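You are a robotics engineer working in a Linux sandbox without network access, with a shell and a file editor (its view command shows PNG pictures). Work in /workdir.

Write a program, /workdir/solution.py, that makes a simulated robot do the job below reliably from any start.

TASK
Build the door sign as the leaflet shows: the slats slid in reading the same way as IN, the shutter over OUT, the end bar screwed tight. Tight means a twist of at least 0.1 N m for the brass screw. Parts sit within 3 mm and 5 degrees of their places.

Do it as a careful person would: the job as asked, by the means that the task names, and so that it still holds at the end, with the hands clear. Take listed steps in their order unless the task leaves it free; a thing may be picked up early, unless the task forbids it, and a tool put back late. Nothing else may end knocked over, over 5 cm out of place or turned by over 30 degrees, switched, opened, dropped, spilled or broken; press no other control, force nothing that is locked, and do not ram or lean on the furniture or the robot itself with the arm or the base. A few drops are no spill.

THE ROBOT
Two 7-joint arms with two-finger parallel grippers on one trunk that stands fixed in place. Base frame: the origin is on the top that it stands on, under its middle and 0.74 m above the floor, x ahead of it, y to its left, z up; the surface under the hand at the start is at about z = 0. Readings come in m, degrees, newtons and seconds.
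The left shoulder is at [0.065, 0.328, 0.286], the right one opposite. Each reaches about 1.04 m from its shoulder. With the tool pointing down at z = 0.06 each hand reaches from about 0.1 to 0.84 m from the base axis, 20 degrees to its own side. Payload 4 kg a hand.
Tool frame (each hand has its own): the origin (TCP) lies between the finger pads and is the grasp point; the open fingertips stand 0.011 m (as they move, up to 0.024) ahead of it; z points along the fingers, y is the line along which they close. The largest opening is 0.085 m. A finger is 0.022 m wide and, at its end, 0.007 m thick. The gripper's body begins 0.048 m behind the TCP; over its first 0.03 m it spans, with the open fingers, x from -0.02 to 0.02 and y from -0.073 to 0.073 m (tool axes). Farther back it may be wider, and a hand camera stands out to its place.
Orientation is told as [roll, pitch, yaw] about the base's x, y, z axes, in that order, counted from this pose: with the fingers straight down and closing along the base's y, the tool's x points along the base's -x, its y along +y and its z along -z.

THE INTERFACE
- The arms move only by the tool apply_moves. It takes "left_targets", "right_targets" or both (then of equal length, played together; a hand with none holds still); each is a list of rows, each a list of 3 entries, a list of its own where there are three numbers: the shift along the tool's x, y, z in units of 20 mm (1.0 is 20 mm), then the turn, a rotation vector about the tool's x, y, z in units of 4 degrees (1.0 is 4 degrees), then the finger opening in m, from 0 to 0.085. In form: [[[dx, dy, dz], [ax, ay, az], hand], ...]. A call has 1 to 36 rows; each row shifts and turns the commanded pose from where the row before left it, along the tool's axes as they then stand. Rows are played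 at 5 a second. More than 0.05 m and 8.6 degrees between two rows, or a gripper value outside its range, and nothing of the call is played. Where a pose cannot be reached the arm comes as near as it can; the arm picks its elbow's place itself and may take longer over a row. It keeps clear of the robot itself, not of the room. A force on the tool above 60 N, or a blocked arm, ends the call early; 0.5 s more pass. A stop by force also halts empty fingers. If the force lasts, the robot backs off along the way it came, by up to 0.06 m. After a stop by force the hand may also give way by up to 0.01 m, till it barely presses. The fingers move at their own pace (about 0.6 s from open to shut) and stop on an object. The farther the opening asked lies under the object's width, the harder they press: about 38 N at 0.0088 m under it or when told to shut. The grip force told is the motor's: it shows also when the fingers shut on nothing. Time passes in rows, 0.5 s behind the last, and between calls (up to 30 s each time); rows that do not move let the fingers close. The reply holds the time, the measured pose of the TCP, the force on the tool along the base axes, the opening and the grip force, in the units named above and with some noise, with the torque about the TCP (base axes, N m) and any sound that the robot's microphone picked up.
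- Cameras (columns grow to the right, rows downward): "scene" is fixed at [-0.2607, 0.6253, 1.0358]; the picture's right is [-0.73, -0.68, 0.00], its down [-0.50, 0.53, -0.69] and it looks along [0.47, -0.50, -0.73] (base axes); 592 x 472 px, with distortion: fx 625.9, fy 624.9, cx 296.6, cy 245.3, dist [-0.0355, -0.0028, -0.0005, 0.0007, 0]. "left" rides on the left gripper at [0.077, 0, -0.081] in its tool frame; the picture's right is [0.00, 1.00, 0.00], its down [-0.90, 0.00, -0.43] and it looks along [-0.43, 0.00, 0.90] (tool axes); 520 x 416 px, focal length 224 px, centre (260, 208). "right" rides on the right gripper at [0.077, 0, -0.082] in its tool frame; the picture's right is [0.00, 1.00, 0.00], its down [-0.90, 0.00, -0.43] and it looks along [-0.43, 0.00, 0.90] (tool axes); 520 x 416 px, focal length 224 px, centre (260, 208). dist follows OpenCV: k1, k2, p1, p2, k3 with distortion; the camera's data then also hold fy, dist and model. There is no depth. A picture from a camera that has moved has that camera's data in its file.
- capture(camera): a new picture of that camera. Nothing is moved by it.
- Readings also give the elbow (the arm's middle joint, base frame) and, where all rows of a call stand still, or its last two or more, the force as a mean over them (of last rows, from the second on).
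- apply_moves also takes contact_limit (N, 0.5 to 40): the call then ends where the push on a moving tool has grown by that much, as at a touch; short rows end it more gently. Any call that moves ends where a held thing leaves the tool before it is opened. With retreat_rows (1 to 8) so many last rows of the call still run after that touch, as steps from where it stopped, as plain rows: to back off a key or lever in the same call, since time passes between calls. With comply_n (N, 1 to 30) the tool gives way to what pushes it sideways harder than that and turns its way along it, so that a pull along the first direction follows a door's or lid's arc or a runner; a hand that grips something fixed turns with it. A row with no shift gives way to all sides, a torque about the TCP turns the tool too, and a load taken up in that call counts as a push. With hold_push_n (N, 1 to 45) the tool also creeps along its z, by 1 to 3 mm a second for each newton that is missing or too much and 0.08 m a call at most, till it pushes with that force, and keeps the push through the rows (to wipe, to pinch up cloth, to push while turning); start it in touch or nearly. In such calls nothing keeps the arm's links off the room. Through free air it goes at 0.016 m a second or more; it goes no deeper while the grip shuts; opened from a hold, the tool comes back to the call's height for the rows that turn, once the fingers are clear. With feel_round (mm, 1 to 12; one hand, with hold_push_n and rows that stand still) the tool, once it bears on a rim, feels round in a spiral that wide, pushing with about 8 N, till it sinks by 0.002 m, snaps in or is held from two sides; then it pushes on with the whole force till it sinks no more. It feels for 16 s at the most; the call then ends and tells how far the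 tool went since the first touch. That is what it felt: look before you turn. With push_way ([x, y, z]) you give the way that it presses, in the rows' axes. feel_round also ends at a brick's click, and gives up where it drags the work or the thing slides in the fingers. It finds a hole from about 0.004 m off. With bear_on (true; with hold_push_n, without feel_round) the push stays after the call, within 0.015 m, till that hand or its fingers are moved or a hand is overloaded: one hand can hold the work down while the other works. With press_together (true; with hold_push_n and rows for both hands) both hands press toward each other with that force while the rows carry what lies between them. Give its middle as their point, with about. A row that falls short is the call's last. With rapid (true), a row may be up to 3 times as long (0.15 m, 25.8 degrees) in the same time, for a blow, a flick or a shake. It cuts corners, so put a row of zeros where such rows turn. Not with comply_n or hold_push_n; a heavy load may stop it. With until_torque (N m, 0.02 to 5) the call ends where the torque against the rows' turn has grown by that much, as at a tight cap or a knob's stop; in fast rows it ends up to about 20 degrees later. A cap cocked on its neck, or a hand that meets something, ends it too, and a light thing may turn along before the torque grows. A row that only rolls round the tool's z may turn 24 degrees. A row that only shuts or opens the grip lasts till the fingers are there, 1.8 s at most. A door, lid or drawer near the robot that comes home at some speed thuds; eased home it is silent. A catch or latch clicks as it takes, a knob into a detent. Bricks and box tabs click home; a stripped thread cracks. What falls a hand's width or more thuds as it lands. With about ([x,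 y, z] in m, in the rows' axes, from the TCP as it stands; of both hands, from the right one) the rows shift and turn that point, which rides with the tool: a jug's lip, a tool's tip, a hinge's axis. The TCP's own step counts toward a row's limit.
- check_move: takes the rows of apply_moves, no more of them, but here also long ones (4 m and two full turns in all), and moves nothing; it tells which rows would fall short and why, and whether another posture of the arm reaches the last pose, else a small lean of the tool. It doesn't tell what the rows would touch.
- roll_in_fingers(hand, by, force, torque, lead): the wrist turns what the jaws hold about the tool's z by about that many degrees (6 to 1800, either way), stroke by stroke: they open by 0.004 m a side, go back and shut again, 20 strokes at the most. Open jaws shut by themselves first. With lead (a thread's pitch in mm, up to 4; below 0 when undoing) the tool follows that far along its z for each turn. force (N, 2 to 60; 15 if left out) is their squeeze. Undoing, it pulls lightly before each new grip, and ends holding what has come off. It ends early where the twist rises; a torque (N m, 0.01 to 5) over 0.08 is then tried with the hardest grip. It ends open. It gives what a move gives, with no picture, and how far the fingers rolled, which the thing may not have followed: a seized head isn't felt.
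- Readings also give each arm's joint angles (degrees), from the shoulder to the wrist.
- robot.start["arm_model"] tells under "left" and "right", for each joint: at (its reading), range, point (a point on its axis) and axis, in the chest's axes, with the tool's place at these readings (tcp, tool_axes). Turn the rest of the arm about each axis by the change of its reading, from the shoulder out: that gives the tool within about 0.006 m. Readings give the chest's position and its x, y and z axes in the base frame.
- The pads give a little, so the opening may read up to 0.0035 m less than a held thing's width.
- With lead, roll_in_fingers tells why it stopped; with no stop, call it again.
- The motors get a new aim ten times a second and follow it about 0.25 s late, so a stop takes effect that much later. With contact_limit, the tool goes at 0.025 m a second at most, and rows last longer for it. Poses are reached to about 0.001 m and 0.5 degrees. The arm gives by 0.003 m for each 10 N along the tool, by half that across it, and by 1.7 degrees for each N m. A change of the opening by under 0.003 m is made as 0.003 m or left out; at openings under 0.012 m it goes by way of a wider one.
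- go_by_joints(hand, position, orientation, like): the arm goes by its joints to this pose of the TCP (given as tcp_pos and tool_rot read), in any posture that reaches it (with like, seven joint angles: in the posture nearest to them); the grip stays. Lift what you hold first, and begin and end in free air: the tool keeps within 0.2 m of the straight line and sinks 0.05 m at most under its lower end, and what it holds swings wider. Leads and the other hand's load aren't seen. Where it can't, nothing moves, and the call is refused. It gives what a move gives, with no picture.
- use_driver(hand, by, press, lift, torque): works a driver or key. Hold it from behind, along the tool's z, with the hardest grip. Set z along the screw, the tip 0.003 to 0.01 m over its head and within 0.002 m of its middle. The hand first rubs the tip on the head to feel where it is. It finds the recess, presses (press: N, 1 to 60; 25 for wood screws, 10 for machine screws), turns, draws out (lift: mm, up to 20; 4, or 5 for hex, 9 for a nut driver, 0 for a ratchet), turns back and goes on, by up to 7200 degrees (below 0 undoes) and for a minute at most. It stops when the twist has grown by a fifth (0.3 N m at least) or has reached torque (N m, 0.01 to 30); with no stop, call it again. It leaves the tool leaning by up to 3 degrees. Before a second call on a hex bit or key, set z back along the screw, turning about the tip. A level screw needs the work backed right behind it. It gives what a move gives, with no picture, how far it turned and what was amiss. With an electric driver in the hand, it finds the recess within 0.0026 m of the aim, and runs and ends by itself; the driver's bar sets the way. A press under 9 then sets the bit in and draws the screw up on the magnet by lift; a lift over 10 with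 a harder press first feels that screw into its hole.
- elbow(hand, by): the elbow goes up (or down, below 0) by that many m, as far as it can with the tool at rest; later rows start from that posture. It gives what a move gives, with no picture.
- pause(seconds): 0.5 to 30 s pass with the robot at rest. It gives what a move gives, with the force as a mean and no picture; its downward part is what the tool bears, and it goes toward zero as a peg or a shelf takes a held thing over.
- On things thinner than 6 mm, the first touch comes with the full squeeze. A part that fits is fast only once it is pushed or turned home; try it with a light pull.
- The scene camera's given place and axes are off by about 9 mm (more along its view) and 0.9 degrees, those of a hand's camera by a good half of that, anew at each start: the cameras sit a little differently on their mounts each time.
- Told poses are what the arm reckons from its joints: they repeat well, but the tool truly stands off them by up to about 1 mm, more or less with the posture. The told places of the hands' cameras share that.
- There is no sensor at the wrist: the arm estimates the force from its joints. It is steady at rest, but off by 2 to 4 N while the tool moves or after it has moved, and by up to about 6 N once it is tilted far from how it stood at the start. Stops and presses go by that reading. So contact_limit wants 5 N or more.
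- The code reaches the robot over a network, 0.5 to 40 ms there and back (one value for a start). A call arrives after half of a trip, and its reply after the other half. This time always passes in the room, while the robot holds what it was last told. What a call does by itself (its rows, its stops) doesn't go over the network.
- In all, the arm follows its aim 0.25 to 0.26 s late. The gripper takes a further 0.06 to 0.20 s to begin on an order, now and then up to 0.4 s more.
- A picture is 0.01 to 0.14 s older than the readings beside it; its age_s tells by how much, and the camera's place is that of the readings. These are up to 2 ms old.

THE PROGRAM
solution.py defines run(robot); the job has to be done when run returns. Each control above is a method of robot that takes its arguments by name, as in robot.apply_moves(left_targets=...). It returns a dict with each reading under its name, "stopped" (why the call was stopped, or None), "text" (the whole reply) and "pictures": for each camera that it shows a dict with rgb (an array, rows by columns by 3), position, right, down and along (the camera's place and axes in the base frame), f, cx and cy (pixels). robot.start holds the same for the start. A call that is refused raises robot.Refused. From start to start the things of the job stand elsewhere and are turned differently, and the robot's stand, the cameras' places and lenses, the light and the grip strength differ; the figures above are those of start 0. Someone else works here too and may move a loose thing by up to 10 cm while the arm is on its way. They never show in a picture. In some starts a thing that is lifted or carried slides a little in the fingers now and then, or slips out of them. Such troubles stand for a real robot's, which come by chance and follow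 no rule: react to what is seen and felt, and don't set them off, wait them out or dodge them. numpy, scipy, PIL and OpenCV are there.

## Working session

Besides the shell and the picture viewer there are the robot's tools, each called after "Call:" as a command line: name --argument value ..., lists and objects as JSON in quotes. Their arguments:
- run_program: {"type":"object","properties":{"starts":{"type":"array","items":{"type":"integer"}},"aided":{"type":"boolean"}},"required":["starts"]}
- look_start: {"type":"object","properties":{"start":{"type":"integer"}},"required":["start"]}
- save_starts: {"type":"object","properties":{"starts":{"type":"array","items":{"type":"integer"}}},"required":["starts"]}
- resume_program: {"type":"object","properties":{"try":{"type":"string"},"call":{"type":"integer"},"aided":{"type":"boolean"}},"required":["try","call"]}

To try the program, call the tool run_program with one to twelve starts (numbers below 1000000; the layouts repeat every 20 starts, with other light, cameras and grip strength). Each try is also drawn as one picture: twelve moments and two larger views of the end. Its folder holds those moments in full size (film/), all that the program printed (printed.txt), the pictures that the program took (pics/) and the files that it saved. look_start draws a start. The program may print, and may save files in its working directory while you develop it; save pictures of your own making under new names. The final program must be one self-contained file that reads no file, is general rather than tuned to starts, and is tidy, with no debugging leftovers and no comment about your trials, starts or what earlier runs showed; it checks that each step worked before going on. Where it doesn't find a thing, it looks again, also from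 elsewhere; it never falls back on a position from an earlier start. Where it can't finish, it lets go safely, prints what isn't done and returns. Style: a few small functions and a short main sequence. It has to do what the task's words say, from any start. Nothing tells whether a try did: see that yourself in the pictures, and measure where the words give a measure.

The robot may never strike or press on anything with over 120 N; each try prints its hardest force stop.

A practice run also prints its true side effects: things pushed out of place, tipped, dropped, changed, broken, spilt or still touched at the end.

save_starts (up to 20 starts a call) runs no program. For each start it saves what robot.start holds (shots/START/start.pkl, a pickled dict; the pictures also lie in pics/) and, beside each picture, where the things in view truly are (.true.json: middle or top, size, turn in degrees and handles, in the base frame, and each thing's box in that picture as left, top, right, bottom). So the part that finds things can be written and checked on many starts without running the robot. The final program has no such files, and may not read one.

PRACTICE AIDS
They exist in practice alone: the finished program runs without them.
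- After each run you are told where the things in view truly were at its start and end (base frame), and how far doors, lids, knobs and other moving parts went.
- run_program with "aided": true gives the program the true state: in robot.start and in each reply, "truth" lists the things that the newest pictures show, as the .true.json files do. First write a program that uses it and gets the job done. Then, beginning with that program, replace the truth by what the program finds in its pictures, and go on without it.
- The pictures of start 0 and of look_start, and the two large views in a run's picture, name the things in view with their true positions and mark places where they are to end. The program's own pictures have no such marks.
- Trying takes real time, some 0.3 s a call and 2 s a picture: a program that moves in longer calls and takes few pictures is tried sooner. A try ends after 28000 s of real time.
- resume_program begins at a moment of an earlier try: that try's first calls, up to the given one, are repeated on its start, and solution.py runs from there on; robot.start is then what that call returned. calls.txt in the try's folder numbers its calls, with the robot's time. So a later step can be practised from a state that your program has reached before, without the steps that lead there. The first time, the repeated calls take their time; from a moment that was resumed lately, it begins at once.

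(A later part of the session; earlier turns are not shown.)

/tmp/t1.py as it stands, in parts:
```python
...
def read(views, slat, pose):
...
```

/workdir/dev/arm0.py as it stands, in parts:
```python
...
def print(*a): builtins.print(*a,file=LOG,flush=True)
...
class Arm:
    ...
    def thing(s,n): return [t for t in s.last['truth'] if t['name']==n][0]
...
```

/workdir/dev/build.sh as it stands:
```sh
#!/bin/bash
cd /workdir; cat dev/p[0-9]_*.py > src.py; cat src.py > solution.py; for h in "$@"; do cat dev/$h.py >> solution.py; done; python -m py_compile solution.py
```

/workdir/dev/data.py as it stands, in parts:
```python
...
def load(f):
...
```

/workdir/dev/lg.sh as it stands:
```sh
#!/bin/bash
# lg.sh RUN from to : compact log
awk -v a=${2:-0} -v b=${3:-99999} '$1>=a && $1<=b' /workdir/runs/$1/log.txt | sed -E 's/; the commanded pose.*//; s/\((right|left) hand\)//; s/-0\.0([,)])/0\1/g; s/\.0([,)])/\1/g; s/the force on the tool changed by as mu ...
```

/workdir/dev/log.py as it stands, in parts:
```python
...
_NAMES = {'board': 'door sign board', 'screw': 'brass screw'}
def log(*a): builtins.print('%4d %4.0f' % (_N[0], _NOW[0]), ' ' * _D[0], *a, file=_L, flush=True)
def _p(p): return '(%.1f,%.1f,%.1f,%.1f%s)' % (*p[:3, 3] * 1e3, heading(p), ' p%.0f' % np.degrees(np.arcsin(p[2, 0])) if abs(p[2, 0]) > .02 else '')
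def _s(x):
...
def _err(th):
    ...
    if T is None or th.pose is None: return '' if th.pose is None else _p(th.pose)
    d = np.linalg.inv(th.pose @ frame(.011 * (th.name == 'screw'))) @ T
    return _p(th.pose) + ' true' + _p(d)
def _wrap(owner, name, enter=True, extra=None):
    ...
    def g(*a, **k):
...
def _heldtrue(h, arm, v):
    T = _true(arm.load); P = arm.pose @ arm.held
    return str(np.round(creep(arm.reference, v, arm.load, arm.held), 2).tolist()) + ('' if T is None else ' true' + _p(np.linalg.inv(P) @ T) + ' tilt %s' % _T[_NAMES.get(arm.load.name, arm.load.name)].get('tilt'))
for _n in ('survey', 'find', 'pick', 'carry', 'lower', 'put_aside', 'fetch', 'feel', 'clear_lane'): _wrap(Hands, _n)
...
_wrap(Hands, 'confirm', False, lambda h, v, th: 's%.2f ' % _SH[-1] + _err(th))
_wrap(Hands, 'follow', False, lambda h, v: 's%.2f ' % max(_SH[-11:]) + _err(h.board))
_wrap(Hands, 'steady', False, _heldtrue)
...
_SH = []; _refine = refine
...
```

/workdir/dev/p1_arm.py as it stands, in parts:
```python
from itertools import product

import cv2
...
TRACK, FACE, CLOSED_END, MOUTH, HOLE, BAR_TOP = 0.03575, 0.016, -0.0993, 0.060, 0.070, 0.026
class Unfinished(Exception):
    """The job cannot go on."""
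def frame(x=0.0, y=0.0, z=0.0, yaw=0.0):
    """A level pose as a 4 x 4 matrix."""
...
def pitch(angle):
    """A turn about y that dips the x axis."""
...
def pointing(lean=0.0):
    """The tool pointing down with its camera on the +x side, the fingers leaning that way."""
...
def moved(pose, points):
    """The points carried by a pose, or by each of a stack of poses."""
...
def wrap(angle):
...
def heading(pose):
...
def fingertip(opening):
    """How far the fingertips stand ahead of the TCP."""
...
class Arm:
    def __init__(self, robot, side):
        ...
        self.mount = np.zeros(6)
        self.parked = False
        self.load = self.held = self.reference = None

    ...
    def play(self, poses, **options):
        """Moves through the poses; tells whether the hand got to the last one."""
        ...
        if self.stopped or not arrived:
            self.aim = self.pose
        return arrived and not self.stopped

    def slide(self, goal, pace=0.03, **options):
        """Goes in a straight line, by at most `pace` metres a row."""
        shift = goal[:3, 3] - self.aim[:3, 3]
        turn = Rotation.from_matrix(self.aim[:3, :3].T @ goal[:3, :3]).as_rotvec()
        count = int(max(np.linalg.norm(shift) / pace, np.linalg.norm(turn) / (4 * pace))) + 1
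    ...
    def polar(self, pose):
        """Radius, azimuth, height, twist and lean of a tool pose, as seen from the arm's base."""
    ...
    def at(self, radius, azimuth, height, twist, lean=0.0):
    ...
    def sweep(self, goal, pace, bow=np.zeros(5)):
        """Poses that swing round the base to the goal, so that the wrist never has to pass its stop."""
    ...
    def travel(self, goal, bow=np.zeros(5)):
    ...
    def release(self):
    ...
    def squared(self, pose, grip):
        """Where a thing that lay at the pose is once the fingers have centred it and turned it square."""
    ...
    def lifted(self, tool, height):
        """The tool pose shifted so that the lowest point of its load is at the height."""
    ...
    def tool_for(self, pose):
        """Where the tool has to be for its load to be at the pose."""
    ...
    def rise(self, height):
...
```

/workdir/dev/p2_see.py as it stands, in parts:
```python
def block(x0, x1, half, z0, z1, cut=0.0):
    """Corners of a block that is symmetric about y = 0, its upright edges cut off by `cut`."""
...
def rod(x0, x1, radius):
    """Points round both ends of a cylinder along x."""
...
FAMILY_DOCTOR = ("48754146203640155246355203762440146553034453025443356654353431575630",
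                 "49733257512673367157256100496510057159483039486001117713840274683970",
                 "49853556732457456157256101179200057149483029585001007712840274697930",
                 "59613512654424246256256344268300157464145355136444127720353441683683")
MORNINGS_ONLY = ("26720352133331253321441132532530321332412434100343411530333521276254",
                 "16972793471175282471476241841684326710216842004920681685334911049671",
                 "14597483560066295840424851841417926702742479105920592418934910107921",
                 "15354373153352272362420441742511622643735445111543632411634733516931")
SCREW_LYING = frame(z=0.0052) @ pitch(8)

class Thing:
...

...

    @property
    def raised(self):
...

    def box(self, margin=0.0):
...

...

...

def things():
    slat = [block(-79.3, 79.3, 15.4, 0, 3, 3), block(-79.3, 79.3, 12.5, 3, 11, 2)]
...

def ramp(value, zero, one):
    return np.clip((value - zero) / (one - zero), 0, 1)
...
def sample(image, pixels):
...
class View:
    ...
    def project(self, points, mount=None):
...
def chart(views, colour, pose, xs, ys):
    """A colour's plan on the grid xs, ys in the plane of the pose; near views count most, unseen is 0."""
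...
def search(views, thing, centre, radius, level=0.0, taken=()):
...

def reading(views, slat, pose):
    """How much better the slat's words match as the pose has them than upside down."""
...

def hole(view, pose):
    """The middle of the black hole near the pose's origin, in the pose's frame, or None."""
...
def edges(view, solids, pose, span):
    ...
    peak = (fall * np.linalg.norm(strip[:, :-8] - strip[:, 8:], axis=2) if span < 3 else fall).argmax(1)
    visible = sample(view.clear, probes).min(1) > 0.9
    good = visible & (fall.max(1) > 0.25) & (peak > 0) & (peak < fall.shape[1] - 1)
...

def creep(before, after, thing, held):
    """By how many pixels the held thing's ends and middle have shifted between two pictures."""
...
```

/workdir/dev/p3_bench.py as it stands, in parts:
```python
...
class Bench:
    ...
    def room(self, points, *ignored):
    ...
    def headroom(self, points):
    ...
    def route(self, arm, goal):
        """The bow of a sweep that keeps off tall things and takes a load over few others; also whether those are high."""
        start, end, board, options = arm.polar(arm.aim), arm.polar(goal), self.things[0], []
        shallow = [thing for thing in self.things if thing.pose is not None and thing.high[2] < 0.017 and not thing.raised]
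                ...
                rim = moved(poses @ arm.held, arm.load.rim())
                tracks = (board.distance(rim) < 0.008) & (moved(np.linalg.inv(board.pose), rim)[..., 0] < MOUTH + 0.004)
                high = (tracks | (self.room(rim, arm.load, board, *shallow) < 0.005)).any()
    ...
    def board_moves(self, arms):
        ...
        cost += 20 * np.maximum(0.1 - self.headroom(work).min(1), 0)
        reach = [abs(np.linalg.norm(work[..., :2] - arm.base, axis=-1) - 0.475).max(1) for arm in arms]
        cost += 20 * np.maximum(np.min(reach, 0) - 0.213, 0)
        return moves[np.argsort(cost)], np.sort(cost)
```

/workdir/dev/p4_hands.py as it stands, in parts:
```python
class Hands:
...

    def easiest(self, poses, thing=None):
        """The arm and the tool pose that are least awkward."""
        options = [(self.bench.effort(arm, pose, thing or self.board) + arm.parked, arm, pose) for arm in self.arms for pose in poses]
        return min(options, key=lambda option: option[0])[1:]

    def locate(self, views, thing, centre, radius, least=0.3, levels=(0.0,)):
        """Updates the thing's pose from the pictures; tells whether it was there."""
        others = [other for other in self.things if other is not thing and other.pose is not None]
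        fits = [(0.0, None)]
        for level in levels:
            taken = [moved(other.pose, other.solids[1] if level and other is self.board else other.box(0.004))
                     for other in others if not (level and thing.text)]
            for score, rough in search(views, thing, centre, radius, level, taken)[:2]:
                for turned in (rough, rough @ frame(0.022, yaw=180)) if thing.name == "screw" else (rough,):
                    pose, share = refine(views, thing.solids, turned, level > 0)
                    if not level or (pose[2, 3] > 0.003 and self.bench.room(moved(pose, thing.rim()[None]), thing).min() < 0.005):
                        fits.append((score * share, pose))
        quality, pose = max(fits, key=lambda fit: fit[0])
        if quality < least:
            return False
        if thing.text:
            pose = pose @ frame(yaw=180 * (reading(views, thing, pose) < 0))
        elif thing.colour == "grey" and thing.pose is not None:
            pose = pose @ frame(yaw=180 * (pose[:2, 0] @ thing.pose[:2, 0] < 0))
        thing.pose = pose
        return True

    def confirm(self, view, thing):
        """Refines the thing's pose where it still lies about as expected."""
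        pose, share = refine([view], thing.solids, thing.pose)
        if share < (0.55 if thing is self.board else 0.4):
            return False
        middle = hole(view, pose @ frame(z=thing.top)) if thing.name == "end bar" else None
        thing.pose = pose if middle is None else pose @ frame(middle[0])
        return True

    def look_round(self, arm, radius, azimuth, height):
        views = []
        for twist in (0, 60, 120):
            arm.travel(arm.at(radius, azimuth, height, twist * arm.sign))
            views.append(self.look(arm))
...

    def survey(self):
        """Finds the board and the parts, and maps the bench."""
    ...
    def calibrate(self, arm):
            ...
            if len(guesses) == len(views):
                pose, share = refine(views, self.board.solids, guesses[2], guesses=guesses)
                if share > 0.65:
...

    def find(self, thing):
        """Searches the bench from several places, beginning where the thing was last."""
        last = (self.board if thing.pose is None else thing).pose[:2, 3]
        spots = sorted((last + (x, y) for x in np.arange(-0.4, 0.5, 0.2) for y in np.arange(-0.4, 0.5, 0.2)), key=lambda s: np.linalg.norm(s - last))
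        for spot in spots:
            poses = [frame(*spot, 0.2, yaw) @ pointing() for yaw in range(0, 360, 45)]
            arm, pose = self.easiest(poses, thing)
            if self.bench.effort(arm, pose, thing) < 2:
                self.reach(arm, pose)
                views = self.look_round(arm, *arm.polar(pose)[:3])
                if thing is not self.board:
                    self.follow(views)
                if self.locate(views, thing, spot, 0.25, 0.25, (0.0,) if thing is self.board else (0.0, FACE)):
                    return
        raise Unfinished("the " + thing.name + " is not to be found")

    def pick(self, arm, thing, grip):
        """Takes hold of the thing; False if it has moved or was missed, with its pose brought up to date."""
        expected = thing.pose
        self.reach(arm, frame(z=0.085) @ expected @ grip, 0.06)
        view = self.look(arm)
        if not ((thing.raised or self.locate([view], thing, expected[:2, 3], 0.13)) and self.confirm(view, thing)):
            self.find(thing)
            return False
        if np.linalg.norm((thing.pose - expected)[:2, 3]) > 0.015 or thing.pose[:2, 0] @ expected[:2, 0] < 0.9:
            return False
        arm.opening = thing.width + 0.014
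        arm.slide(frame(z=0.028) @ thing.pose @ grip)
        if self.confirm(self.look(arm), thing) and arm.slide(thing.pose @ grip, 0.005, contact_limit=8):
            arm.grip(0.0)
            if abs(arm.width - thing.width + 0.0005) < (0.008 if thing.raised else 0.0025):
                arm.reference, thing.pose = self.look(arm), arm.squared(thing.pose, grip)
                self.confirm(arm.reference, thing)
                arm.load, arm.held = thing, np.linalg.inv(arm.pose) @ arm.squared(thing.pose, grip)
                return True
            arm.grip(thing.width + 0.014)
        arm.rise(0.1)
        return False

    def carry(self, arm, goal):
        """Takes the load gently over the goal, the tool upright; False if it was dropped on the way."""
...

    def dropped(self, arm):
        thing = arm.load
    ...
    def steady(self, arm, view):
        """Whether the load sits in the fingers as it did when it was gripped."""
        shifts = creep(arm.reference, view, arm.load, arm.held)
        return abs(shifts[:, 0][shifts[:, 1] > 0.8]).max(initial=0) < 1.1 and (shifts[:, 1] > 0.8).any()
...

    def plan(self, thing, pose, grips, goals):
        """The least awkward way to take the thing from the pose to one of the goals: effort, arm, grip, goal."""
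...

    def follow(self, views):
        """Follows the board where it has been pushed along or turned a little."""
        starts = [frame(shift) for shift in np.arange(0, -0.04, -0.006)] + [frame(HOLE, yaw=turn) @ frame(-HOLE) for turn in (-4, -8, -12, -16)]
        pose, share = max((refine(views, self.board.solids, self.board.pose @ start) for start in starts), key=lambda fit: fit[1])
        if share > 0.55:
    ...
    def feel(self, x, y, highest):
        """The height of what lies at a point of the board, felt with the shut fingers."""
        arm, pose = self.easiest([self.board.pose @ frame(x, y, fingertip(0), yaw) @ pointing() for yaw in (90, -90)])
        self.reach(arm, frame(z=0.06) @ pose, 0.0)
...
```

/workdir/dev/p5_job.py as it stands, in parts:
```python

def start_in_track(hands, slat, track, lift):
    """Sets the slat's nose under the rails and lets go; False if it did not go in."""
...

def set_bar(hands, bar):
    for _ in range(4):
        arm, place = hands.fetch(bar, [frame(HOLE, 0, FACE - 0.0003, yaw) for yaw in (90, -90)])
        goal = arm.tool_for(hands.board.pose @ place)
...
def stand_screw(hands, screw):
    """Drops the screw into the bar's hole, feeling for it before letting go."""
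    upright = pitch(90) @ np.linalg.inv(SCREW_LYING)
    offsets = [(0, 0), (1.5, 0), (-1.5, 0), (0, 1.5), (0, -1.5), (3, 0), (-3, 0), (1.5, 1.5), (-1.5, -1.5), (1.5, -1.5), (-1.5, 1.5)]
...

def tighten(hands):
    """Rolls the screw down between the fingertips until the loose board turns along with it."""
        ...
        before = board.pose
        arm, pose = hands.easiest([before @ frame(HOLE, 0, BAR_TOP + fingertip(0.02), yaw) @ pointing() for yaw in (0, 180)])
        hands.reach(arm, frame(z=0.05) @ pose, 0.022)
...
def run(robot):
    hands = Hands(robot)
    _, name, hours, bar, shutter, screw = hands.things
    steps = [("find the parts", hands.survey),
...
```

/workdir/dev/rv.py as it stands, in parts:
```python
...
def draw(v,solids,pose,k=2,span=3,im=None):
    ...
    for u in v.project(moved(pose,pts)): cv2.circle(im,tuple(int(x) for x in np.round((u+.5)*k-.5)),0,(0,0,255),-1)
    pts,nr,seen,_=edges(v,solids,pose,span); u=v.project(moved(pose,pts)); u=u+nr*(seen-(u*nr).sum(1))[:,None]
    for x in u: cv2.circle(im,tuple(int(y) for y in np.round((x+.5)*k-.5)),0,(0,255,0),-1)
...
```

```bash
cd /workdir; cp -r dev dev_bak4; python3 - <<'E'
import re
def sub(path, old, new, count=1):
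    s=open(path).read(); assert old in s, (path, old[:60]); open(path,'w').write(s.replace(old,new,count))
def between(path, a, b, new):
    s=open(path).read(); i=s.index(a); j=s.index(b,i) if b else len(s); open(path,'w').write(s[:i]+new+s[j:])
p='dev/p1_arm.py'
sub(p,"        self.parked = False\n        self.load","        self.parked, self.knocks = False, 0\n        self.load")
sub(p,"""            self.aim = self.pose
        return arrived and not self.stopped
""","""            self.aim = self.pose
        if "passed its limit" in str(self.stopped):
            self.knocks += 1
            if self.knocks > 1:
                raise Unfinished("something unseen is in the " + self.side + " arm's way")
        return arrived and not self.stopped
""")
p='dev/p2_see.py'
between(p,"SCREW_LYING =","    @property",'''# From the screw's own frame (origin in the head, x towards the tip) to where it lies or stands on the bench.
SCREW_LYING, SCREW_STANDING = frame(z=0.0052) @ pitch(8), frame(z=0.024) @ pitch(90)
SCREW_GRIP = np.linalg.inv(SCREW_LYING) @ frame(z=0.001) @ pointing(50) @ frame(0.011, 0, -fingertip(0.0104))

# One way for a thing to rest: its convex solids, the height of its top face, the turn after which it looks the same,
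# the grips for fitting it and those that will do for shifting it.
Posture = namedtuple("Posture", "solids top symmetry grips spare_grips")


class Thing:
    """A part of the job: how it looks, how it is held, and what is known of its pose."""

    def __init__(self, name, colour, width, least, *postures, marks=(), text=None):
        self.name, self.colour, self.width, self.least, self.marks, self.text = name, colour, width, least, marks, text
        self.postures, self.pose, self.fitted = postures, None, False
        self.assume(postures[0])

    def assume(self, posture):
        self.solids, self.top, self.symmetry, self.grips, self.spare_grips = self.posture = posture
        self.corners = np.vstack(self.solids)
        self.low, self.high = self.corners.min(0), self.corners.max(0)

''')
between(p,"def things():","def ramp",'''def from_above(width, tips, reach=0.0):
    """Upright grips with the fingertips at a height: at the middle, and up to `reach` from it."""
    shifts = (0, 0.5, -0.5, 1, -1) if reach else (0,)
    return [frame(shift * reach, 0, tips + fingertip(width), yaw) @ pointing() for shift in shifts for yaw in (180, 0)]


def things():
    board = [block(-115, 115, 62, 0, 16), block(-105.3, 60, 58.9, 16, 21.8), block(-105.3, -99.3, 59, 16, 23.6)]
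    marks = [("wood", block(82, 112, 58, 0, 0)), ("green", block(-15, 55, 9, 0, 0) - [0, TRACK, 0])]
    slat, shutter = ([block(-half, half, 15.4, 0, 3, 3), block(-half, half, 12.5, 3, 11, 2)] for half in (79.3, 39.5))
    slat = Posture(slat, 0.011, 360, from_above(0.025, 0.0042)[:1], from_above(0.025, 0.0042, 0.055))
    shutter = Posture(shutter + [block(-5, 5, 10.5, 11, 21)], 0.011, 180, from_above(0.025, 0.0042), from_above(0.025, 0.0042, 0.027))
    bar = Posture([block(-55.8, 55.8, 8.5, 0, 16)], 0.016, 180, from_above(0.017, 0.012), from_above(0.017, 0.009, 0.04))
    screw = [rod(-1.5, 2, 5), rod(2, 23, 2.5), rod(23, 24, 1.8)]
    lying = Posture([moved(SCREW_LYING, solid) for solid in screw], 0.004, 360, [SCREW_LYING @ SCREW_GRIP], from_above(0.0104, 0.002))
    round_head = [frame(yaw=yaw) @ SCREW_STANDING @ SCREW_GRIP for yaw in range(0, 360, 30)]
    standing = Posture([moved(SCREW_STANDING, solid) for solid in screw], 0.025, 1, round_head, round_head)
    return [Thing("board", "solid", 0.0463, 0.55, Posture(board, FACE, 360, from_above(0.0463, 0.0172), []), marks=marks),
            Thing("name slat", "blue", 0.025, 0.66, slat, text=FAMILY_DOCTOR),
            Thing("hours slat", "yellow", 0.025, 0.66, slat, text=MORNINGS_ONLY),
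            Thing("shutter", "grey", 0.025, 0.4, shutter),
            Thing("end bar", "grey", 0.017, 0.4, bar),
            Thing("screw", "brass", 0.0104, 0.4, lying, standing)]


''')
between(p,"def reading(","def hole",'''def read(views, slat, pose):
    """The pose, turned round and shifted so that the slat's words match best, and how well they match."""
    letters, fits = cv2.resize(np.float32([list(row) for row in ("0" * 68, *slat.text, "0" * 68)]), (272, 36)), []
    for turned in (pose, pose @ frame(yaw=180)):
        ink = chart(views, "light", turned @ frame(z=slat.top), np.arange(-147.5, 148) / 2000, np.arange(25.5, -26, -1) / 2000)
        ink = (cv2.GaussianBlur(ink, (0, 0), 1.5) - cv2.blur(ink, (41, 105))) * (1 if slat.colour == "blue" else -1)
        _, match, _, (column, row) = cv2.minMaxLoc(cv2.matchTemplate(ink, letters, cv2.TM_CCOEFF_NORMED))
        fits.append((turned @ frame((column - 12) / 2000, (8 - row) / 2000) if match > slat.least else turned, match))
    return max(fits, key=lambda fit: fit[1])


''')
between(p,"    visible = sample(view.clear, probes)","def creep",'''    found = (fall.max(1) > 0.25) & (peak > 0) & (peak < fall.shape[1] - 1)
    visible = sample(view.clear, probes).min(1) > 0.9
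    return points[visible], normals[visible], np.where(found, (pixels * normals).sum(1) + steps[4:-4][peak], np.nan)[visible]


def refine(views, thing, pose, raised=False, guesses=None):
    """Fits the pose to the silhouettes and tells what share of them agrees; the board's ends must agree by themselves.

    A raised thing's height and slope are fitted too. Given a guess for each view, so is the camera's mount.
    """
    arm = views[0].arm
    scale = np.array([0.01, 0.01, 0.01 * raised, 10, 5 * raised, 1] + [0.005] * 3 + [0.01] * 3)[:12 if guesses else 6]
    for span in (10, 6, 3, 2) if thing.marks or raised else (6, 3, 2):
        found = [edges(view, thing.solids, guesses[i] if guesses and span == 10 else pose, span) for i, view in enumerate(views)]

        def changed(change):
            return pose @ frame(*change[:4]) @ pitch(change[4]), arm.mount + change[6:] if guesses else None

        def gaps(change):
            trial, mount = changed(change)
            return np.concatenate([(view.project(moved(trial, points), mount) * normals).sum(1) + change[5] - seen
                                   for view, (points, normals, seen) in zip(views, found)])

        change = scale * least_squares(lambda x: np.append(np.nan_to_num(gaps(x * scale)), 0.3 * x), np.zeros(len(scale)),
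                                       loss="cauchy", f_scale=span / 5, max_nfev=15).x
        agrees, (pose, mount) = abs(gaps(change)) < 1, changed(change)
        if guesses:
            arm.mount = mount
    ends = agrees[np.concatenate([abs(points[:, 0]) > 0.114 for points, *_ in found])]
    return pose, min(agrees.sum() / max(len(agrees), 20), ends.mean() + 0.1 if len(ends) > 10 else 1)


def fit(views, thing, pose, raised=False):
    """The thing's pose by its silhouette, its words and its hole, and how well the pictures bear that out."""
    pose, share = refine(views, thing, pose, raised)
    if thing.text:
        pose, match = read(views, thing, pose)
        return pose, max(share, match)
    middle = hole(views[0], pose @ frame(z=thing.top)) if thing.name == "end bar" and len(views) == 1 else None
    return pose if middle is None else pose @ frame(middle[0]), share


''')
open(p,'a').write('''

def screw_length(view):
    """How far along its axis the gripped screw seems to reach."""
    xs = np.arange(0.01, 0.034, 0.0002)
    brass = chart([view], "yellow", view.tool @ np.linalg.inv(SCREW_GRIP), xs, [-0.001, 0, 0.001]).mean(0)
    return xs[brass > 0.5].max(initial=0)
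''')
sub('dev/p1_arm.py',"from itertools import product\n","from collections import namedtuple\nfrom itertools import product\n")

p='dev/p3_bench.py'
sub(p,"(moved(np.linalg.inv(board.pose), rim)[..., 0] < MOUTH + 0.004)","(moved(np.linalg.inv(board.pose), rim)[..., 0] < (0.083 if bar.fitted else 0.064))")
sub(p,"start, end, board, options = arm.polar(arm.aim), arm.polar(goal), self.things[0], []","start, end, board, bar, options = arm.polar(arm.aim), arm.polar(goal), self.things[0], self.things[4], []")
sub(p,"""        reach = [abs(np.linalg.norm(work[..., :2] - arm.base, axis=-1) - 0.475).max(1) for arm in arms]
        cost += 20 * np.maximum(np.min(reach, 0) - 0.213, 0)
""","""        reach = []
        for arm in arms:
            out = work[..., :2] - arm.base
            radii = np.linalg.norm(out, axis=-1)
            facing_base = (out * poses[:, None, :2, 0]).sum(-1) / radii
            reach.append(20 * np.maximum(abs(radii - 0.475) - 0.213, 0).max(1) + np.maximum(facing_base[:, 2:] - 0.8, 0).max(1))
        cost += np.min(reach, 0)
""")

p='dev/p4_hands.py'
between(p,"    def easiest(","    def survey(",'''    def easiest(self, poses, thing=None):
        """The arm and the tool pose that are least awkward, and how awkward they are."""
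        options = [(arm, pose, self.bench.effort(arm, pose, thing or self.board)) for arm in self.arms for pose in poses]
        return min(options, key=lambda option: option[2] + 1.2 * option[0].parked)

    def plausible(self, thing, pose, level):
        """Whether a thing can be there: away from the leaflet's drawings and, if raised, resting on something."""
        rim = moved(pose, thing.rim()[None])
        if self.bench is None or thing is self.board:
            return True
        return self.bench.headroom(rim).min() > 0 and (not level or (pose[2, 3] > 0.003 and self.bench.room(rim, thing).min() < 0.005))

    def locate(self, views, thing, centre, radius, least=0.3, fallen=False):
        """Updates the thing's pose from the pictures; tells whether it was there. A fallen one may rest in any way."""
        others = [other for other in self.things if other is not thing and other.pose is not None]
        fits = [(least, None, thing.posture)]
        for posture, level in product(thing.postures, (0.0, FACE)) if fallen else [(thing.posture, 0.0)]:
            thing.assume(posture)
            taken = [moved(other.pose, other.solids[1] if level and other is self.board else other.box(0.004))
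                     for other in others if not (level and thing.text)]
            for score, rough in search(views, thing, centre, radius, level, taken)[:3]:
                for turned in (rough, rough @ frame(0.022, yaw=180)) if thing.top < 0.005 else (rough,):
                    if score > least and self.plausible(thing, turned, 0.0):
                        pose, share = fit(views, thing, turned, level > 0)
                        fits.append((score * share * self.plausible(thing, pose, level), pose, posture))
        _, pose, posture = max(fits, key=lambda option: option[0])
        thing.assume(posture)
        if pose is not None:
            turn = 0 if thing.pose is None else wrap(heading(thing.pose) - heading(pose))
            thing.pose = pose @ frame(yaw=round(turn / thing.symmetry) * thing.symmetry)
        return pose is not None

    def confirm(self, view, thing):
        """Refines the thing's pose where it still lies about as expected."""
        pose, share = fit([view], thing, thing.pose)
        if share > thing.least:
            thing.pose = pose
        return share > thing.least

    def look_round(self, arm, radius, azimuth, height):
        views = []
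        for twist in (0, 60, 120):
            pose = arm.at(radius, azimuth, height, twist * arm.sign)
            if self.bench is None or self.bench.effort(arm, pose, self.board) < 2 and self.reach(arm, pose):
                arm.travel(pose)
                views.append(self.look(arm))
        return views

''')
sub(p,"refine(views, self.board.solids, guesses[2], guesses=guesses)","refine(views, self.board, guesses[2], guesses=guesses)")
between(p,"    def find(","    def dropped(",'''    def find(self, thing):
        """Searches the bench from several places, beginning where the thing was last."""
        last = (self.board if thing.pose is None else thing).pose[:2, 3]
        spots = sorted((last + (x, y) for x in np.arange(-0.4, 0.5, 0.1) for y in np.arange(-0.4, 0.5, 0.1)), key=lambda s: np.linalg.norm(s - last))
        seen = []
        for spot in spots:
            if any(np.linalg.norm(spot - other) < 0.03 + 0.5 * np.linalg.norm(spot - last) for other in seen):
                continue
            arm, pose, effort = self.easiest([frame(*spot, 0.2, yaw) @ pointing() for yaw in range(0, 360, 45)], thing)
            views = self.look_round(arm, *arm.polar(pose)[:3]) if effort < 2 else []
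            if views:
                seen.append(spot)
                if thing is not self.board:
                    self.follow(views)
                if self.locate(views, thing, spot, 0.25, 0.22, thing is not self.board):
                    return
        raise Unfinished("the " + thing.name + " is not to be found")

    def pick(self, arm, thing, grip):
        """Takes hold of the thing; False if it has moved or was missed, with its pose brought up to date."""
        expected = thing.pose
        if self.reach(arm, frame(z=0.085) @ expected @ grip, 0.06):
            view = self.look(arm)
            if (thing.raised or self.locate([view], thing, expected[:2, 3], 0.13)) and self.confirm(view, thing):
                if np.linalg.norm((thing.pose - expected)[:2, 3]) > 0.015 or thing.pose[:2, 0] @ expected[:2, 0] < 0.9:
                    return False
                if self.close_on(arm, thing, grip):
                    return True
        arm.rise(0.1)
        self.find(thing)
        return False

    def close_on(self, arm, thing, grip):
        arm.opening = thing.width + 0.014
        arm.slide(frame(z=0.028) @ thing.pose @ grip)
        if not (self.confirm(self.look(arm), thing) and arm.slide(thing.pose @ grip, 0.005, contact_limit=8)):
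            return False
        arm.grip(0.0)
        if abs(arm.width - thing.width + 0.0005) > (0.008 if thing.raised else 0.0025):
            arm.grip(thing.width + 0.014)
            return False
        arm.reference, thing.pose = self.look(arm), arm.squared(thing.pose, grip)
        self.confirm(arm.reference, thing)
        arm.load, arm.held = thing, np.linalg.inv(arm.pose) @ arm.squared(thing.pose, grip)
        return True

    def carry(self, arm, goal):
        """Takes the load gently over the goal, the tool upright; False if it was dropped on the way."""
        radius, azimuth, height, twist, _ = arm.polar(arm.tool_for(goal))
        over = arm.at(np.clip(radius, 0.25, 0.71), azimuth, height, twist)
        bow, high = self.bench.route(arm, over)
        height = max(0.038 if high else 0.026, 0.01 + arm.load.raised * moved(arm.load.pose, arm.load.corners)[:, 2].max())
        if arm.slide(arm.lifted(arm.aim, height), 0.008):
            arm.play([arm.lifted(pose, height) for pose in [*arm.sweep(over, 0.025, bow), over]])
        return not self.dropped(arm)

''')
sub(p,"""        shifts = creep(""","""        if arm.load.name == "screw":
            return abs(screw_length(view) - screw_length(arm.reference)) < 0.0011
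        shifts = creep(""")
between(p,"    def plan(","    def follow(",'''    def plan(self, thing, pose, goals):
        """The least awkward way to take the thing from the pose to one of the goals: effort, arm, grip, goal."""
        options = []
        for arm in self.arms:
            takes, puts = ([(self.bench.effort(arm, base @ tool, thing), arm.polar(base @ tool)[3], tool) for tool in tools]
                           for base, tools in ((pose, thing.grips), (self.board.pose, goals)))
            options += [(take[0] + put[0] + abs(take[1] - put[1]) / 1000 + 0.2 * arm.parked, arm, take[2], put[2]) for take in takes for put in puts]
        return min(options, key=lambda option: option[0])

    def detour(self, thing, goals):
        """The least awkward way to lay the thing where it can be taken to a goal with ease: effort, arm, grip, spot."""
        takes = [(self.bench.effort(arm, thing.pose @ grip, thing) + 0.2 * arm.parked + 5 * abs(grip[0, 3]), arm, grip)
                 for arm in self.arms for grip in thing.spare_grips]
        best = (np.inf, None, None, None)
        for spot in self.bench.spots(thing)[:800]:
            onward = self.plan(thing, spot, goals)[0]
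            for take, arm, grip in takes:
                if take + onward < best[0] - 0.3:
                    effort = take + onward + self.bench.effort(arm, spot @ grip, thing)
                    best = (effort, arm, grip, spot) if effort < best[0] - 0.3 else best
            if best[0] < 0.7 + min(take[0] for take in takes):
                break
        return best

    def fetch(self, thing, goals):
        """Brings the thing near one of the tool's goals, given in the board's frame; returns the arm and the thing's place."""
        for _ in range(16):
            effort, arm, grip, goal = self.plan(thing, thing.pose, goals)
            effort = np.inf if thing.raised else effort
            detour = self.detour(thing, goals) if effort > 2 else (np.inf,)
            if min(effort, detour[0]) > 6:
                break
            if detour[0] + 1 < effort:
                _, arm, grip, spot = detour
                if self.pick(arm, thing, grip) and self.carry(arm, spot):
                    self.lower(arm, spot)
            elif self.pick(arm, thing, grip) and self.carry(arm, self.board.pose @ frame(0.015) @ goal @ arm.held):
                view = self.look(arm)
                there = self.confirm(view, self.board)
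                if there and self.steady(arm, view):
                    return arm, goal @ np.linalg.inv(grip)
                if not there:
                    self.locate([view], self.board, self.board.pose[:2, 3], 0.13, 0.15)
                self.put_aside(arm)
                if not there:
                    self.inspect(HOLE, 0)
                    self.clear_lane()
        raise Unfinished("the " + thing.name + " could not be brought to the board")

    def inspect(self, x, y):
        """Looks straight down on a point of the board and brings the board's pose up to date."""
        for _ in range(3):
            before = self.board.pose
            arm, pose, _ = self.easiest([before @ frame(x, y, 0.125, yaw) @ frame(-0.077) @ pointing() for yaw in (180, 135, 225, 90, 270, 45, 315, 0)])
            self.reach(arm, pose)
            view = self.look(arm)
            if not self.follow([view]):
                self.find(self.board)
            if np.linalg.norm(moved(before, [x, y, 0]) - moved(self.board.pose, [x, y, 0])) < 0.02:
                return view
        raise Unfinished("the board keeps moving")

''')
sub(p,"refine(views, self.board.solids, self.board.pose @ start)","refine(views, self.board, self.board.pose @ start)")
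sub(p,"np.arange(0, -0.04, -0.006)] + [frame(HOLE, yaw=turn) @ frame(-HOLE) for turn in (-4, -8, -12, -16)]","(0, -0.008, -0.016, -0.024, -0.032)] + [frame(HOLE, yaw=turn) @ frame(-HOLE) for turn in (-6, -12, -18)]")
sub(p,"        arm, pose = self.easiest([self.board.pose @ frame(x, y, fingertip(0)","        arm, pose, _ = self.easiest([self.board.pose @ frame(x, y, fingertip(0)")

p='dev/p5_job.py'
between(p,"def start_in_track","def set_bar",'''def nose_depth(board, slat, pose, track):
    """How far the slat's nose lies under the rails of the track; below 0 if it does not."""
    local = np.linalg.inv(board.pose) @ pose
    x, y, z = min(moved(local, [[slat.low[0], 0, 0], [slat.high[0], 0, 0]]), key=lambda end: end[0])
    return MOUTH - x if abs(y - track) < 0.004 and abs(z - FACE) < 0.005 and abs(local[1, 0]) < 0.1 else -1.0


def start_in_track(hands, slat, track, lift):
    """Sets the slat's nose squarely under the rails and lets go, or else lays the slat aside again."""
    half, board = slat.high[0], hands.board
    depth = min(0.03, half / 2)
    arm, place = hands.fetch(slat, [frame(MOUTH + 0.006 + half, track, FACE + lift) @ slat.grips[0]])
    mouth = arm.tool_for(board.pose @ place)
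    if arm.slide(frame(z=0.005) @ mouth, 0.01):
        arm.slide(mouth, 0.002)
    nose = [-half * place[0, 0], 0, 0]
    sag = moved(board.pose @ place, nose) - moved(arm.pose @ arm.held, nose)
    for _ in range(3):
        if not arm.stopped:
            arm.slide(frame(*sag) @ arm.tool_for(board.pose @ frame(-0.006 - depth) @ place), 0.004)
        if hands.dropped(arm):
            return
        view, pose = hands.look(arm), arm.pose @ arm.held
        if not (hands.follow([view]) and hands.steady(arm, view) and nose_depth(board, slat, pose, track) > 0.006):
            break
        if nose_depth(board, slat, pose, track) > 0.7 * depth and abs(pose[:2, 0] @ board.pose[:2, 1]) < 0.025:
            slat.pose = pose
            arm.release()
            arm.rise(0.06)
            return
    arm.slide(frame(*board.pose[:2, 0] * (depth + 0.01)) @ arm.aim, 0.004)
    hands.put_aside(arm)
    hands.inspect(HOLE, 0)


def push_home(hands, slat, track, rear):
    """Pushes the slat's rear end with the shut fingers towards the closed end; tells where it is then."""
    home, board = CLOSED_END + 2 * slat.high[0], hands.board
    arm, start, _ = hands.easiest([board.pose @ frame(rear + 0.017, track, FACE + 0.0035 + fingertip(0), yaw) @ pointing() for yaw in (180, 0)])
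    hands.reach(arm, frame(z=0.03) @ start, 0.0)
    if arm.slide(start, 0.005, contact_limit=8):
        arm.slide(frame(*board.pose[:2, 0] * (home - rear - 0.008)) @ start, 0.007)
        arm.slide(frame(*board.pose[:2, 0] * 0.005) @ arm.aim)
    view, xs = hands.inspect(home, track), np.arange(home - 0.02, home + 0.16, 0.0005)
    colour = chart([view], slat.colour, board.pose @ frame(0, track, FACE + 0.008), xs, [-0.0095, -0.008, 0.008, 0.0095]).mean(0)
    return xs[np.correlate(colour, [1] * 24 + [-1] * 12).argmax() + 24]


def slide_in(hands, slat, track):
    for lift in (0.0008, 0.0015, 0.0002, 0.001, 0.002, 0.0005):
        start_in_track(hands, slat, track, lift)
        depth = nose_depth(hands.board, slat, slat.pose, track)
        if depth > 0.003:
            slat.fitted, slat.pose, rear = True, None, MOUTH - depth + 2 * slat.high[0]
            for _ in range(3):
                rear = push_home(hands, slat, track, rear)
                if abs(rear - CLOSED_END - 2 * slat.high[0]) < 0.0025:
                    return
            break
    raise Unfinished("the " + slat.name + " is not slid home")


''')
sub(p,"[frame(HOLE, 0, FACE - 0.0003, yaw) for yaw in (90, -90)]","[frame(HOLE, 0, FACE - 0.0003, 90) @ grip for grip in bar.grips]")
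between(p,"    upright = pitch(90)","def tighten",'''    offsets = [(0, 0), (2, 0), (-2, 0), (0, 2), (0, -2), (2, 2), (-2, -2), (2, -2), (-2, 2), (4, 0), (-4, 0)]
    for _ in range(5):
        arm, place = hands.fetch(screw, [frame(HOLE, 0, BAR_TOP, yaw) @ SCREW_STANDING @ SCREW_GRIP for yaw in range(90, 271, 30)])
        rim = arm.tool_for(hands.board.pose @ place)
        arm.travel(frame(z=0.012) @ rim)
        for offset in offsets:
            aim = frame(*moved(frame(yaw=heading(rim)), [*offset, 0]) / 1000) @ rim
            arm.slide(frame(z=0.003) @ aim, 0.004)
            arm.slide(frame(z=-0.0085) @ aim, 0.002, contact_limit=6)
            entered = arm.pose[2, 3] < rim[2, 3] - 0.005
            if entered or arm.width < screw.width - 0.003:
                break
            arm.slide(frame(z=0.004) @ arm.aim)
        if entered or arm.width < screw.width - 0.003:
            arm.release()
            arm.rise(0.1)
            view = hands.inspect(HOLE, 0)
            if hole(view, hands.board.pose @ frame(HOLE, 0, BAR_TOP, 90)) is None and hands.feel(HOLE, 0, 0.04) > 0.029:
                screw.fitted, screw.pose = True, None
                return
            screw.pose = hands.board.pose @ frame(HOLE)
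            hands.find(screw)
        else:
            hands.put_aside(arm)
    raise Unfinished("the screw is not in its hole")


''')
sub(p,"        arm, pose = hands.easiest([before","        arm, pose, _ = hands.easiest([before")
sub(p,"_, name, hours, bar, shutter, screw = hands.things","_, name, hours, shutter, bar, screw = hands.things")

p='dev/log.py'
sub(p,"    return str(np.round(creep(","    return (_s([screw_length(v) * 1e3, screw_length(arm.reference) * 1e3]) if arm.load.name == 'screw' else '') + str(np.round(creep(")
sub(p,"max(_SH[-11:])","max(_SH[-8:])")
sub(p,"frame(.011 * (th.name == 'screw'))","frame(.011 * (th.top < .005))")
sub(p,"    return _p(th.pose) + ' true' + _p(d)","    return _p(th.pose) + ' true' + _p(d) + (' standing' if th.top > .02 else '') + ' tilt%s' % _T[_NAMES.get(th.name, th.name)].get('tilt')")
sub('dev/rv.py',"pts,nr,seen,_=edges(v,solids,pose,span); u=","pts,nr,seen=edges(v,solids,pose,span); k_=~np.isnan(seen); pts,nr,seen=pts[k_],nr[k_],seen[k_]; u=")
E
dev/build.sh log; cat > /tmp/t3.py <<'E'
import sys; sys.path.insert(0,'dev')
from rv import *
import glob,os
T=things(); B=T[0]; rows=[]
for d in sorted(glob.glob('runs/023_*')):
    R=Run(os.path.basename(d)); out=[]
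    for n in R.index:
        if n<50: continue
        v=R[n]; P=true(v,B)
        if P is None or np.linalg.norm((P@frame(.07)-v.tool)[:2,3])>0.1 or v.tool[2,3]>.15 or (v.tool[:2,0]@P[:2,0]>.1 and v.d['load']): continue
        p,s=refine([v],B,P); e=np.linalg.inv(P)@p
        w=max(refine([v],B,P@frame(dx))[1] for dx in (.02,-.02))
        out.append('%d%s %.2f/%.2f'%(n,(v.d['load'] or '-')[0],s,w))
    print(d[5:],' | '.join(out[:16]))
E
python3 /tmp/t3.py
```

```text
023_start0 59n 0.83/0.22 | 63n 0.88/0.56 | 78- 0.92/0.35 | 109h 0.82/0.22 | 125h 0.73/0.20 | 129h 0.87/0.82 | 144- 0.92/0.20 | 163- 0.94/0.92 | 165- 0.63/0.87 | 168- 0.65/0.40 | 185- 0.95/0.97 | 195e 0.10/0.13
023_start11 59n 0.82/0.20 | 63n 0.88/0.43 | 78- 0.99/0.12 | 97- 0.79/0.12 | 117- 0.80/0.12 | 152- 0.80/0.12 | 170- 0.79/0.12 | 195- 0.79/0.12 | 213- 0.79/0.12 | 231- 0.79/0.12 | 266- 0.80/0.12
023_start15 
023_start3 51- 0.80/0.84 | 53- 0.96/0.97 | 56- 0.79/0.83 | 61- 0.78/0.79 | 71n 0.83/0.22 | 75n 0.87/0.64 | 90- 0.99/0.12 | 108- 0.65/0.43 | 126- 0.63/0.42 | 144- 0.65/0.41 | 162- 0.68/0.41 | 180- 0.64/0.41 | 198- 0.64/0.40 | 216- 0.65/0.42 | 234- 0.66/0.43 | 252- 0.63/0.41
023_start8 53- 0.59/0.56 | 55- 0.45/0.46 | 58- 0.25/0.12 | 62- 0.79/0.80 | 64- 0.59/0.49 | 67- 0.79/0.71 | 72- 0.77/0.15 | 90- 0.84/0.12 | 114- 0.99/0.12 | 121- 0.99/0.12 | 128- 0.99/0.12
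023_start9 56- 0.83/0.61 | 58- 0.99/0.78 | 61- 0.99/0.93 | 66- 0.74/0.74 | 111- 0.96/0.51 | 125- 0.99/0.32 | 132- 1.00/0.12 | 134- 0.94/0.12
```

```bash
cd /workdir; python3 - <<'E'
import sys; sys.path.insert(0,'dev')
from rv import *
T=things(); ims=[]
for name,ns in (('023_start0',(129,163,165,185,195)),('023_start3',(108,))):
    R=Run(name)
    for n in ns:
        v=R[n]; p,s=refine([v],T[0],true(v,T[0])); ims.append(label(draw(v,T[0].solids,p,1,2),'%d %.2f'%(n,s)))
sheet(ims,3)
E
```

```text
(no output)
```

View /tmp/o.png

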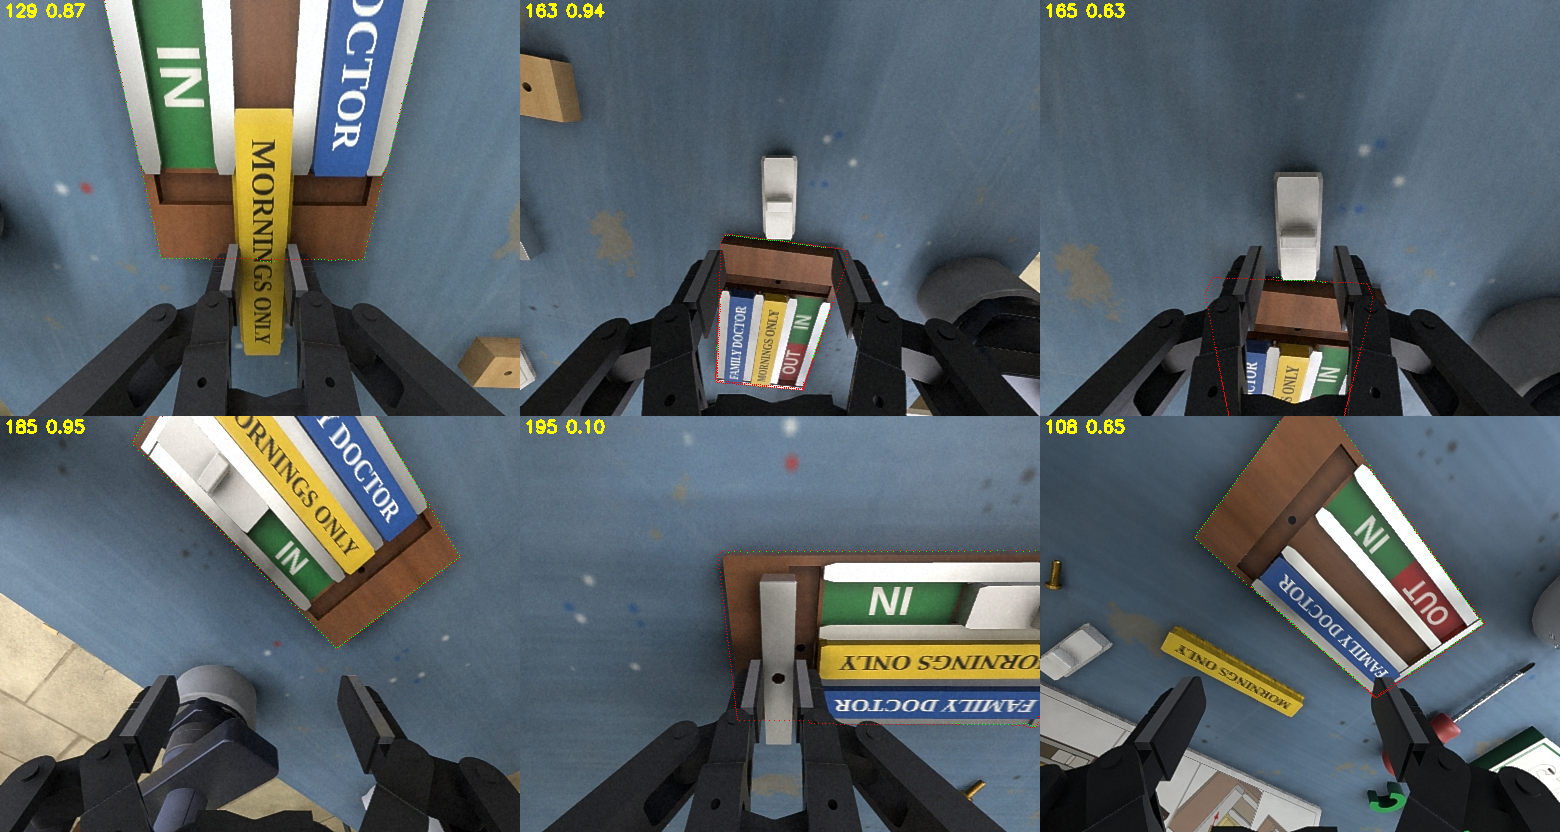

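```bash
cd /workdir; dev/lg.sh 023_start0 176 205 | grep -v route | cut -c1-150; python3 - <<'E'
import sys; sys.path.insert(0,'dev')
from rv import *
T=things(); R=Run('023_start0'); v=R[195]; B=T[0]
for P in (true(v,B), v.poses['board']):
    for span in (10,3):
        pts,nr,seen=edges(v,B.solids,P,span); g=(v.project(moved(P,pts))*nr).sum(1)-seen; e=abs(pts[:,0])>.114
        print(span,g[e][::5], np.nanmedian(g[~e]))
    p,s=refine([v],B,P); print(s,(np.linalg.inv(P)@p)[:3,3]*1e3)
E
```

```text
177 334 start_in_track OK 
177 334 push_home shutter -0.03575 0.1196
185 350 follow [v185] OK s0.96 (208.4,86.8,0,-88.4) true(0.8,0.5,12,0.4)
185 350 inspect -0.0203 -0.03575 -> v185 na(-20.8,35.7,22,0) ho(-21,-0.3,22,0) sh(-61.3,-35.9,27,180)
185 350 push_home -> 0.001 
185 350 set_bar end bar
185 350 fetch end bar [(70,0,15.7,90),(70,0,15.7,-90)]
185 350 pick L end bar (0,0,36.2,180)
187 355 locate [v187] end bar [0.478, -0.024] 0.13 OK (476.9,-22.1,0,96.8) true(-3.1,-0.8,8,0.2)
187 355 confirm v187 end bar OK s0.92 (477.2,-25,0,96.8) true(-0.1,-0.8,8,0.2)
189 356 confirm v189 end bar OK s0.88 (477,-25.2,0,96.8) true(0.1,-1,8,0.2)
192 359 confirm v192 end bar OK s0.67 (477.6,-25.3,0,96.9) true(0.2,-0.4,8,0.1)
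192 359 pick OK 
192 359 carry L (210.9,1.9,15.7,1.6)
194 364 carry OK 
195 364 confirm v195 board OK s0.94 (208.1,85.6,0,-88.2) true(-0.4,0.9,12,0.2)
195 364 steady L v195 OK [[0.25, 0.84], [8, 0.16], [0, 0.95], [6, 0.04], [0, 0.97]] true(1.1,0.6,7.4,-0.6) tilt 0
195 364 fetch -> [L,(70,0,15.7,90)] 
198 368 feel 0.07 0 0.034
202 378 ! l wanted (210.2,15.6,46,1.8) at (210,15.3,49.7,1.6) w0.0 stopped in row 8 : TOUCH
203 379 feel -> 0.02568 
203 379 stand_screw screw
203 379 fetch screw [12]
203 379 detour screw [12] -> [0.6105,R,(0,0,26.3,0),(418.1,235.6,0,-30)] 
203 379 pick R screw (0,0,26.3,0)
10 [ 0.  -0.5  0.   0.  -0.2 -0.2 -0.8] 2.25
3 [-0.2  0.2 -0.2 -0.2  0.2  0.2  0.2 -0.8] 1.0
0.1 [ 2.3 -1.   0. ]
10 [-1.2 -1.8 -1.5 -1.8 -2.  -2.   0.2] 3.0
3 [-1.2 -1.  -1.5 -2.  -2.2 -2.5 -2.5  0.5] 1.0
0.1 [ 2.7 -0.4  0. ]
```

```bash
cd /workdir; cat > /tmp/t4.py <<'E'
import sys; sys.path.insert(0,'dev')
from rv import *
import glob,os
T=things(); out={}; rng=np.random.default_rng(0)
for d in sorted(glob.glob('runs/023_*')):
    R=Run(os.path.basename(d)); cnt={}
    for n in R.index:
        if n<61: continue
        v=R[n]
        for th in T:
            P=true(v,th)
            if P is None or v.tool[2,3]>.15: continue
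            if th is T[0]:
                if np.linalg.norm((P@frame(.07)-v.tool)[:2,3])>0.1 or (v.tool[:2,0]@P[:2,0]>.1 and v.tool[2,3]<.12): continue
            elif np.linalg.norm((P-v.tool)[:2,3])>0.01 or P[2,3]>0.001 or th is T[5]: continue
            k=(th.name,'low' if v.tool[2,3]<.07 else 'high'); cnt[k]=cnt.get(k,0)+1
            if cnt[k]>5: continue
            p,s=fit([v],th,P@frame(*rng.normal(0,.001,2),0,rng.normal(0,.5))); e=np.linalg.inv(P)@p
            out.setdefault(k,[]).append((s,*abs(e[:2,3])*1e3,abs(heading(e))))
np.set_printoptions(precision=2)
for k,a in sorted(out.items()):
    a=np.array(a); print(k,len(a),'share min %.2f med %.2f'%(a[:,0].min(),np.median(a[:,0])),'err mean',a.mean(0)[1:],'max',a.max(0)[1:])
E
python3 /tmp/t4.py; sed -i 's/normals).sum(1) + change\[5\] - seen/normals).sum(1) + 0.6 * np.tanh(change[5]) - seen/' dev/p2_see.py; dev/build.sh log; python3 /tmp/t4.py
```

```text
('board', 'high') 24 share min 0.63 med 0.83 err mean [0.57 0.44 0.33] max [1.38 0.88 0.64]
('board', 'low') 7 share min 0.82 med 0.88 err mean [0.41 0.39 0.17] max [0.62 0.91 0.41]
('end bar', 'high') 1 share min 0.92 med 0.92 err mean [0.11 0.79 0.21] max [0.11 0.79 0.21]
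('end bar', 'low') 2 share min 0.68 med 0.79 err mean [0.14 0.71 0.18] max [0.18 1.05 0.19]
('hours slat', 'high') 13 share min 0.88 med 0.89 err mean [0.8  0.75 0.28] max [1.61 1.76 0.76]
('hours slat', 'low') 15 share min 0.81 med 0.88 err mean [0.85 0.66 0.39] max [1.6  2.01 0.94]
('name slat', 'high') 10 share min 0.93 med 0.94 err mean [0.63 0.55 0.4 ] max [1.   1.09 0.64]
('name slat', 'low') 8 share min 0.83 med 0.91 err mean [0.81 0.31 0.3 ] max [1.55 0.66 0.73]
('shutter', 'high') 2 share min 0.82 med 0.83 err mean [2.35 0.69 0.18] max [2.73 0.79 0.3 ]
('shutter', 'low') 4 share min 0.62 med 0.78 err mean [0.18 0.58 0.18] max [0.3  0.96 0.32]
('board', 'high') 24 share min 0.63 med 0.83 err mean [0.58 0.45 0.34] max [1.38 0.84 0.65]
('board', 'low') 7 share min 0.82 med 0.88 err mean [0.4  0.38 0.17] max [0.57 0.9  0.41]
('end bar', 'high') 1 share min 0.92 med 0.92 err mean [0.1  0.79 0.21] max [0.1  0.79 0.21]
('end bar', 'low') 2 share min 0.68 med 0.79 err mean [0.15 0.7  0.18] max [0.18 1.04 0.19]
('hours slat', 'high') 13 share min 0.88 med 0.90 err mean [0.77 0.76 0.29] max [1.6  1.78 0.76]
('hours slat', 'low') 15 share min 0.81 med 0.88 err mean [0.85 0.63 0.38] max [1.6  1.65 0.93]
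('name slat', 'high') 10 share min 0.91 med 0.93 err mean [0.56 0.63 0.41] max [1.01 1.09 1.06]
('name slat', 'low') 8 share min 0.83 med 0.91 err mean [0.81 0.32 0.3 ] max [1.55 0.68 0.69]
('shutter', 'high') 2 share min 0.82 med 0.83 err mean [2.32 0.68 0.17] max [2.73 0.79 0.3 ]
('shutter', 'low') 4 share min 0.62 med 0.78 err mean [0.19 0.57 0.19] max [0.31 0.96 0.33]
```

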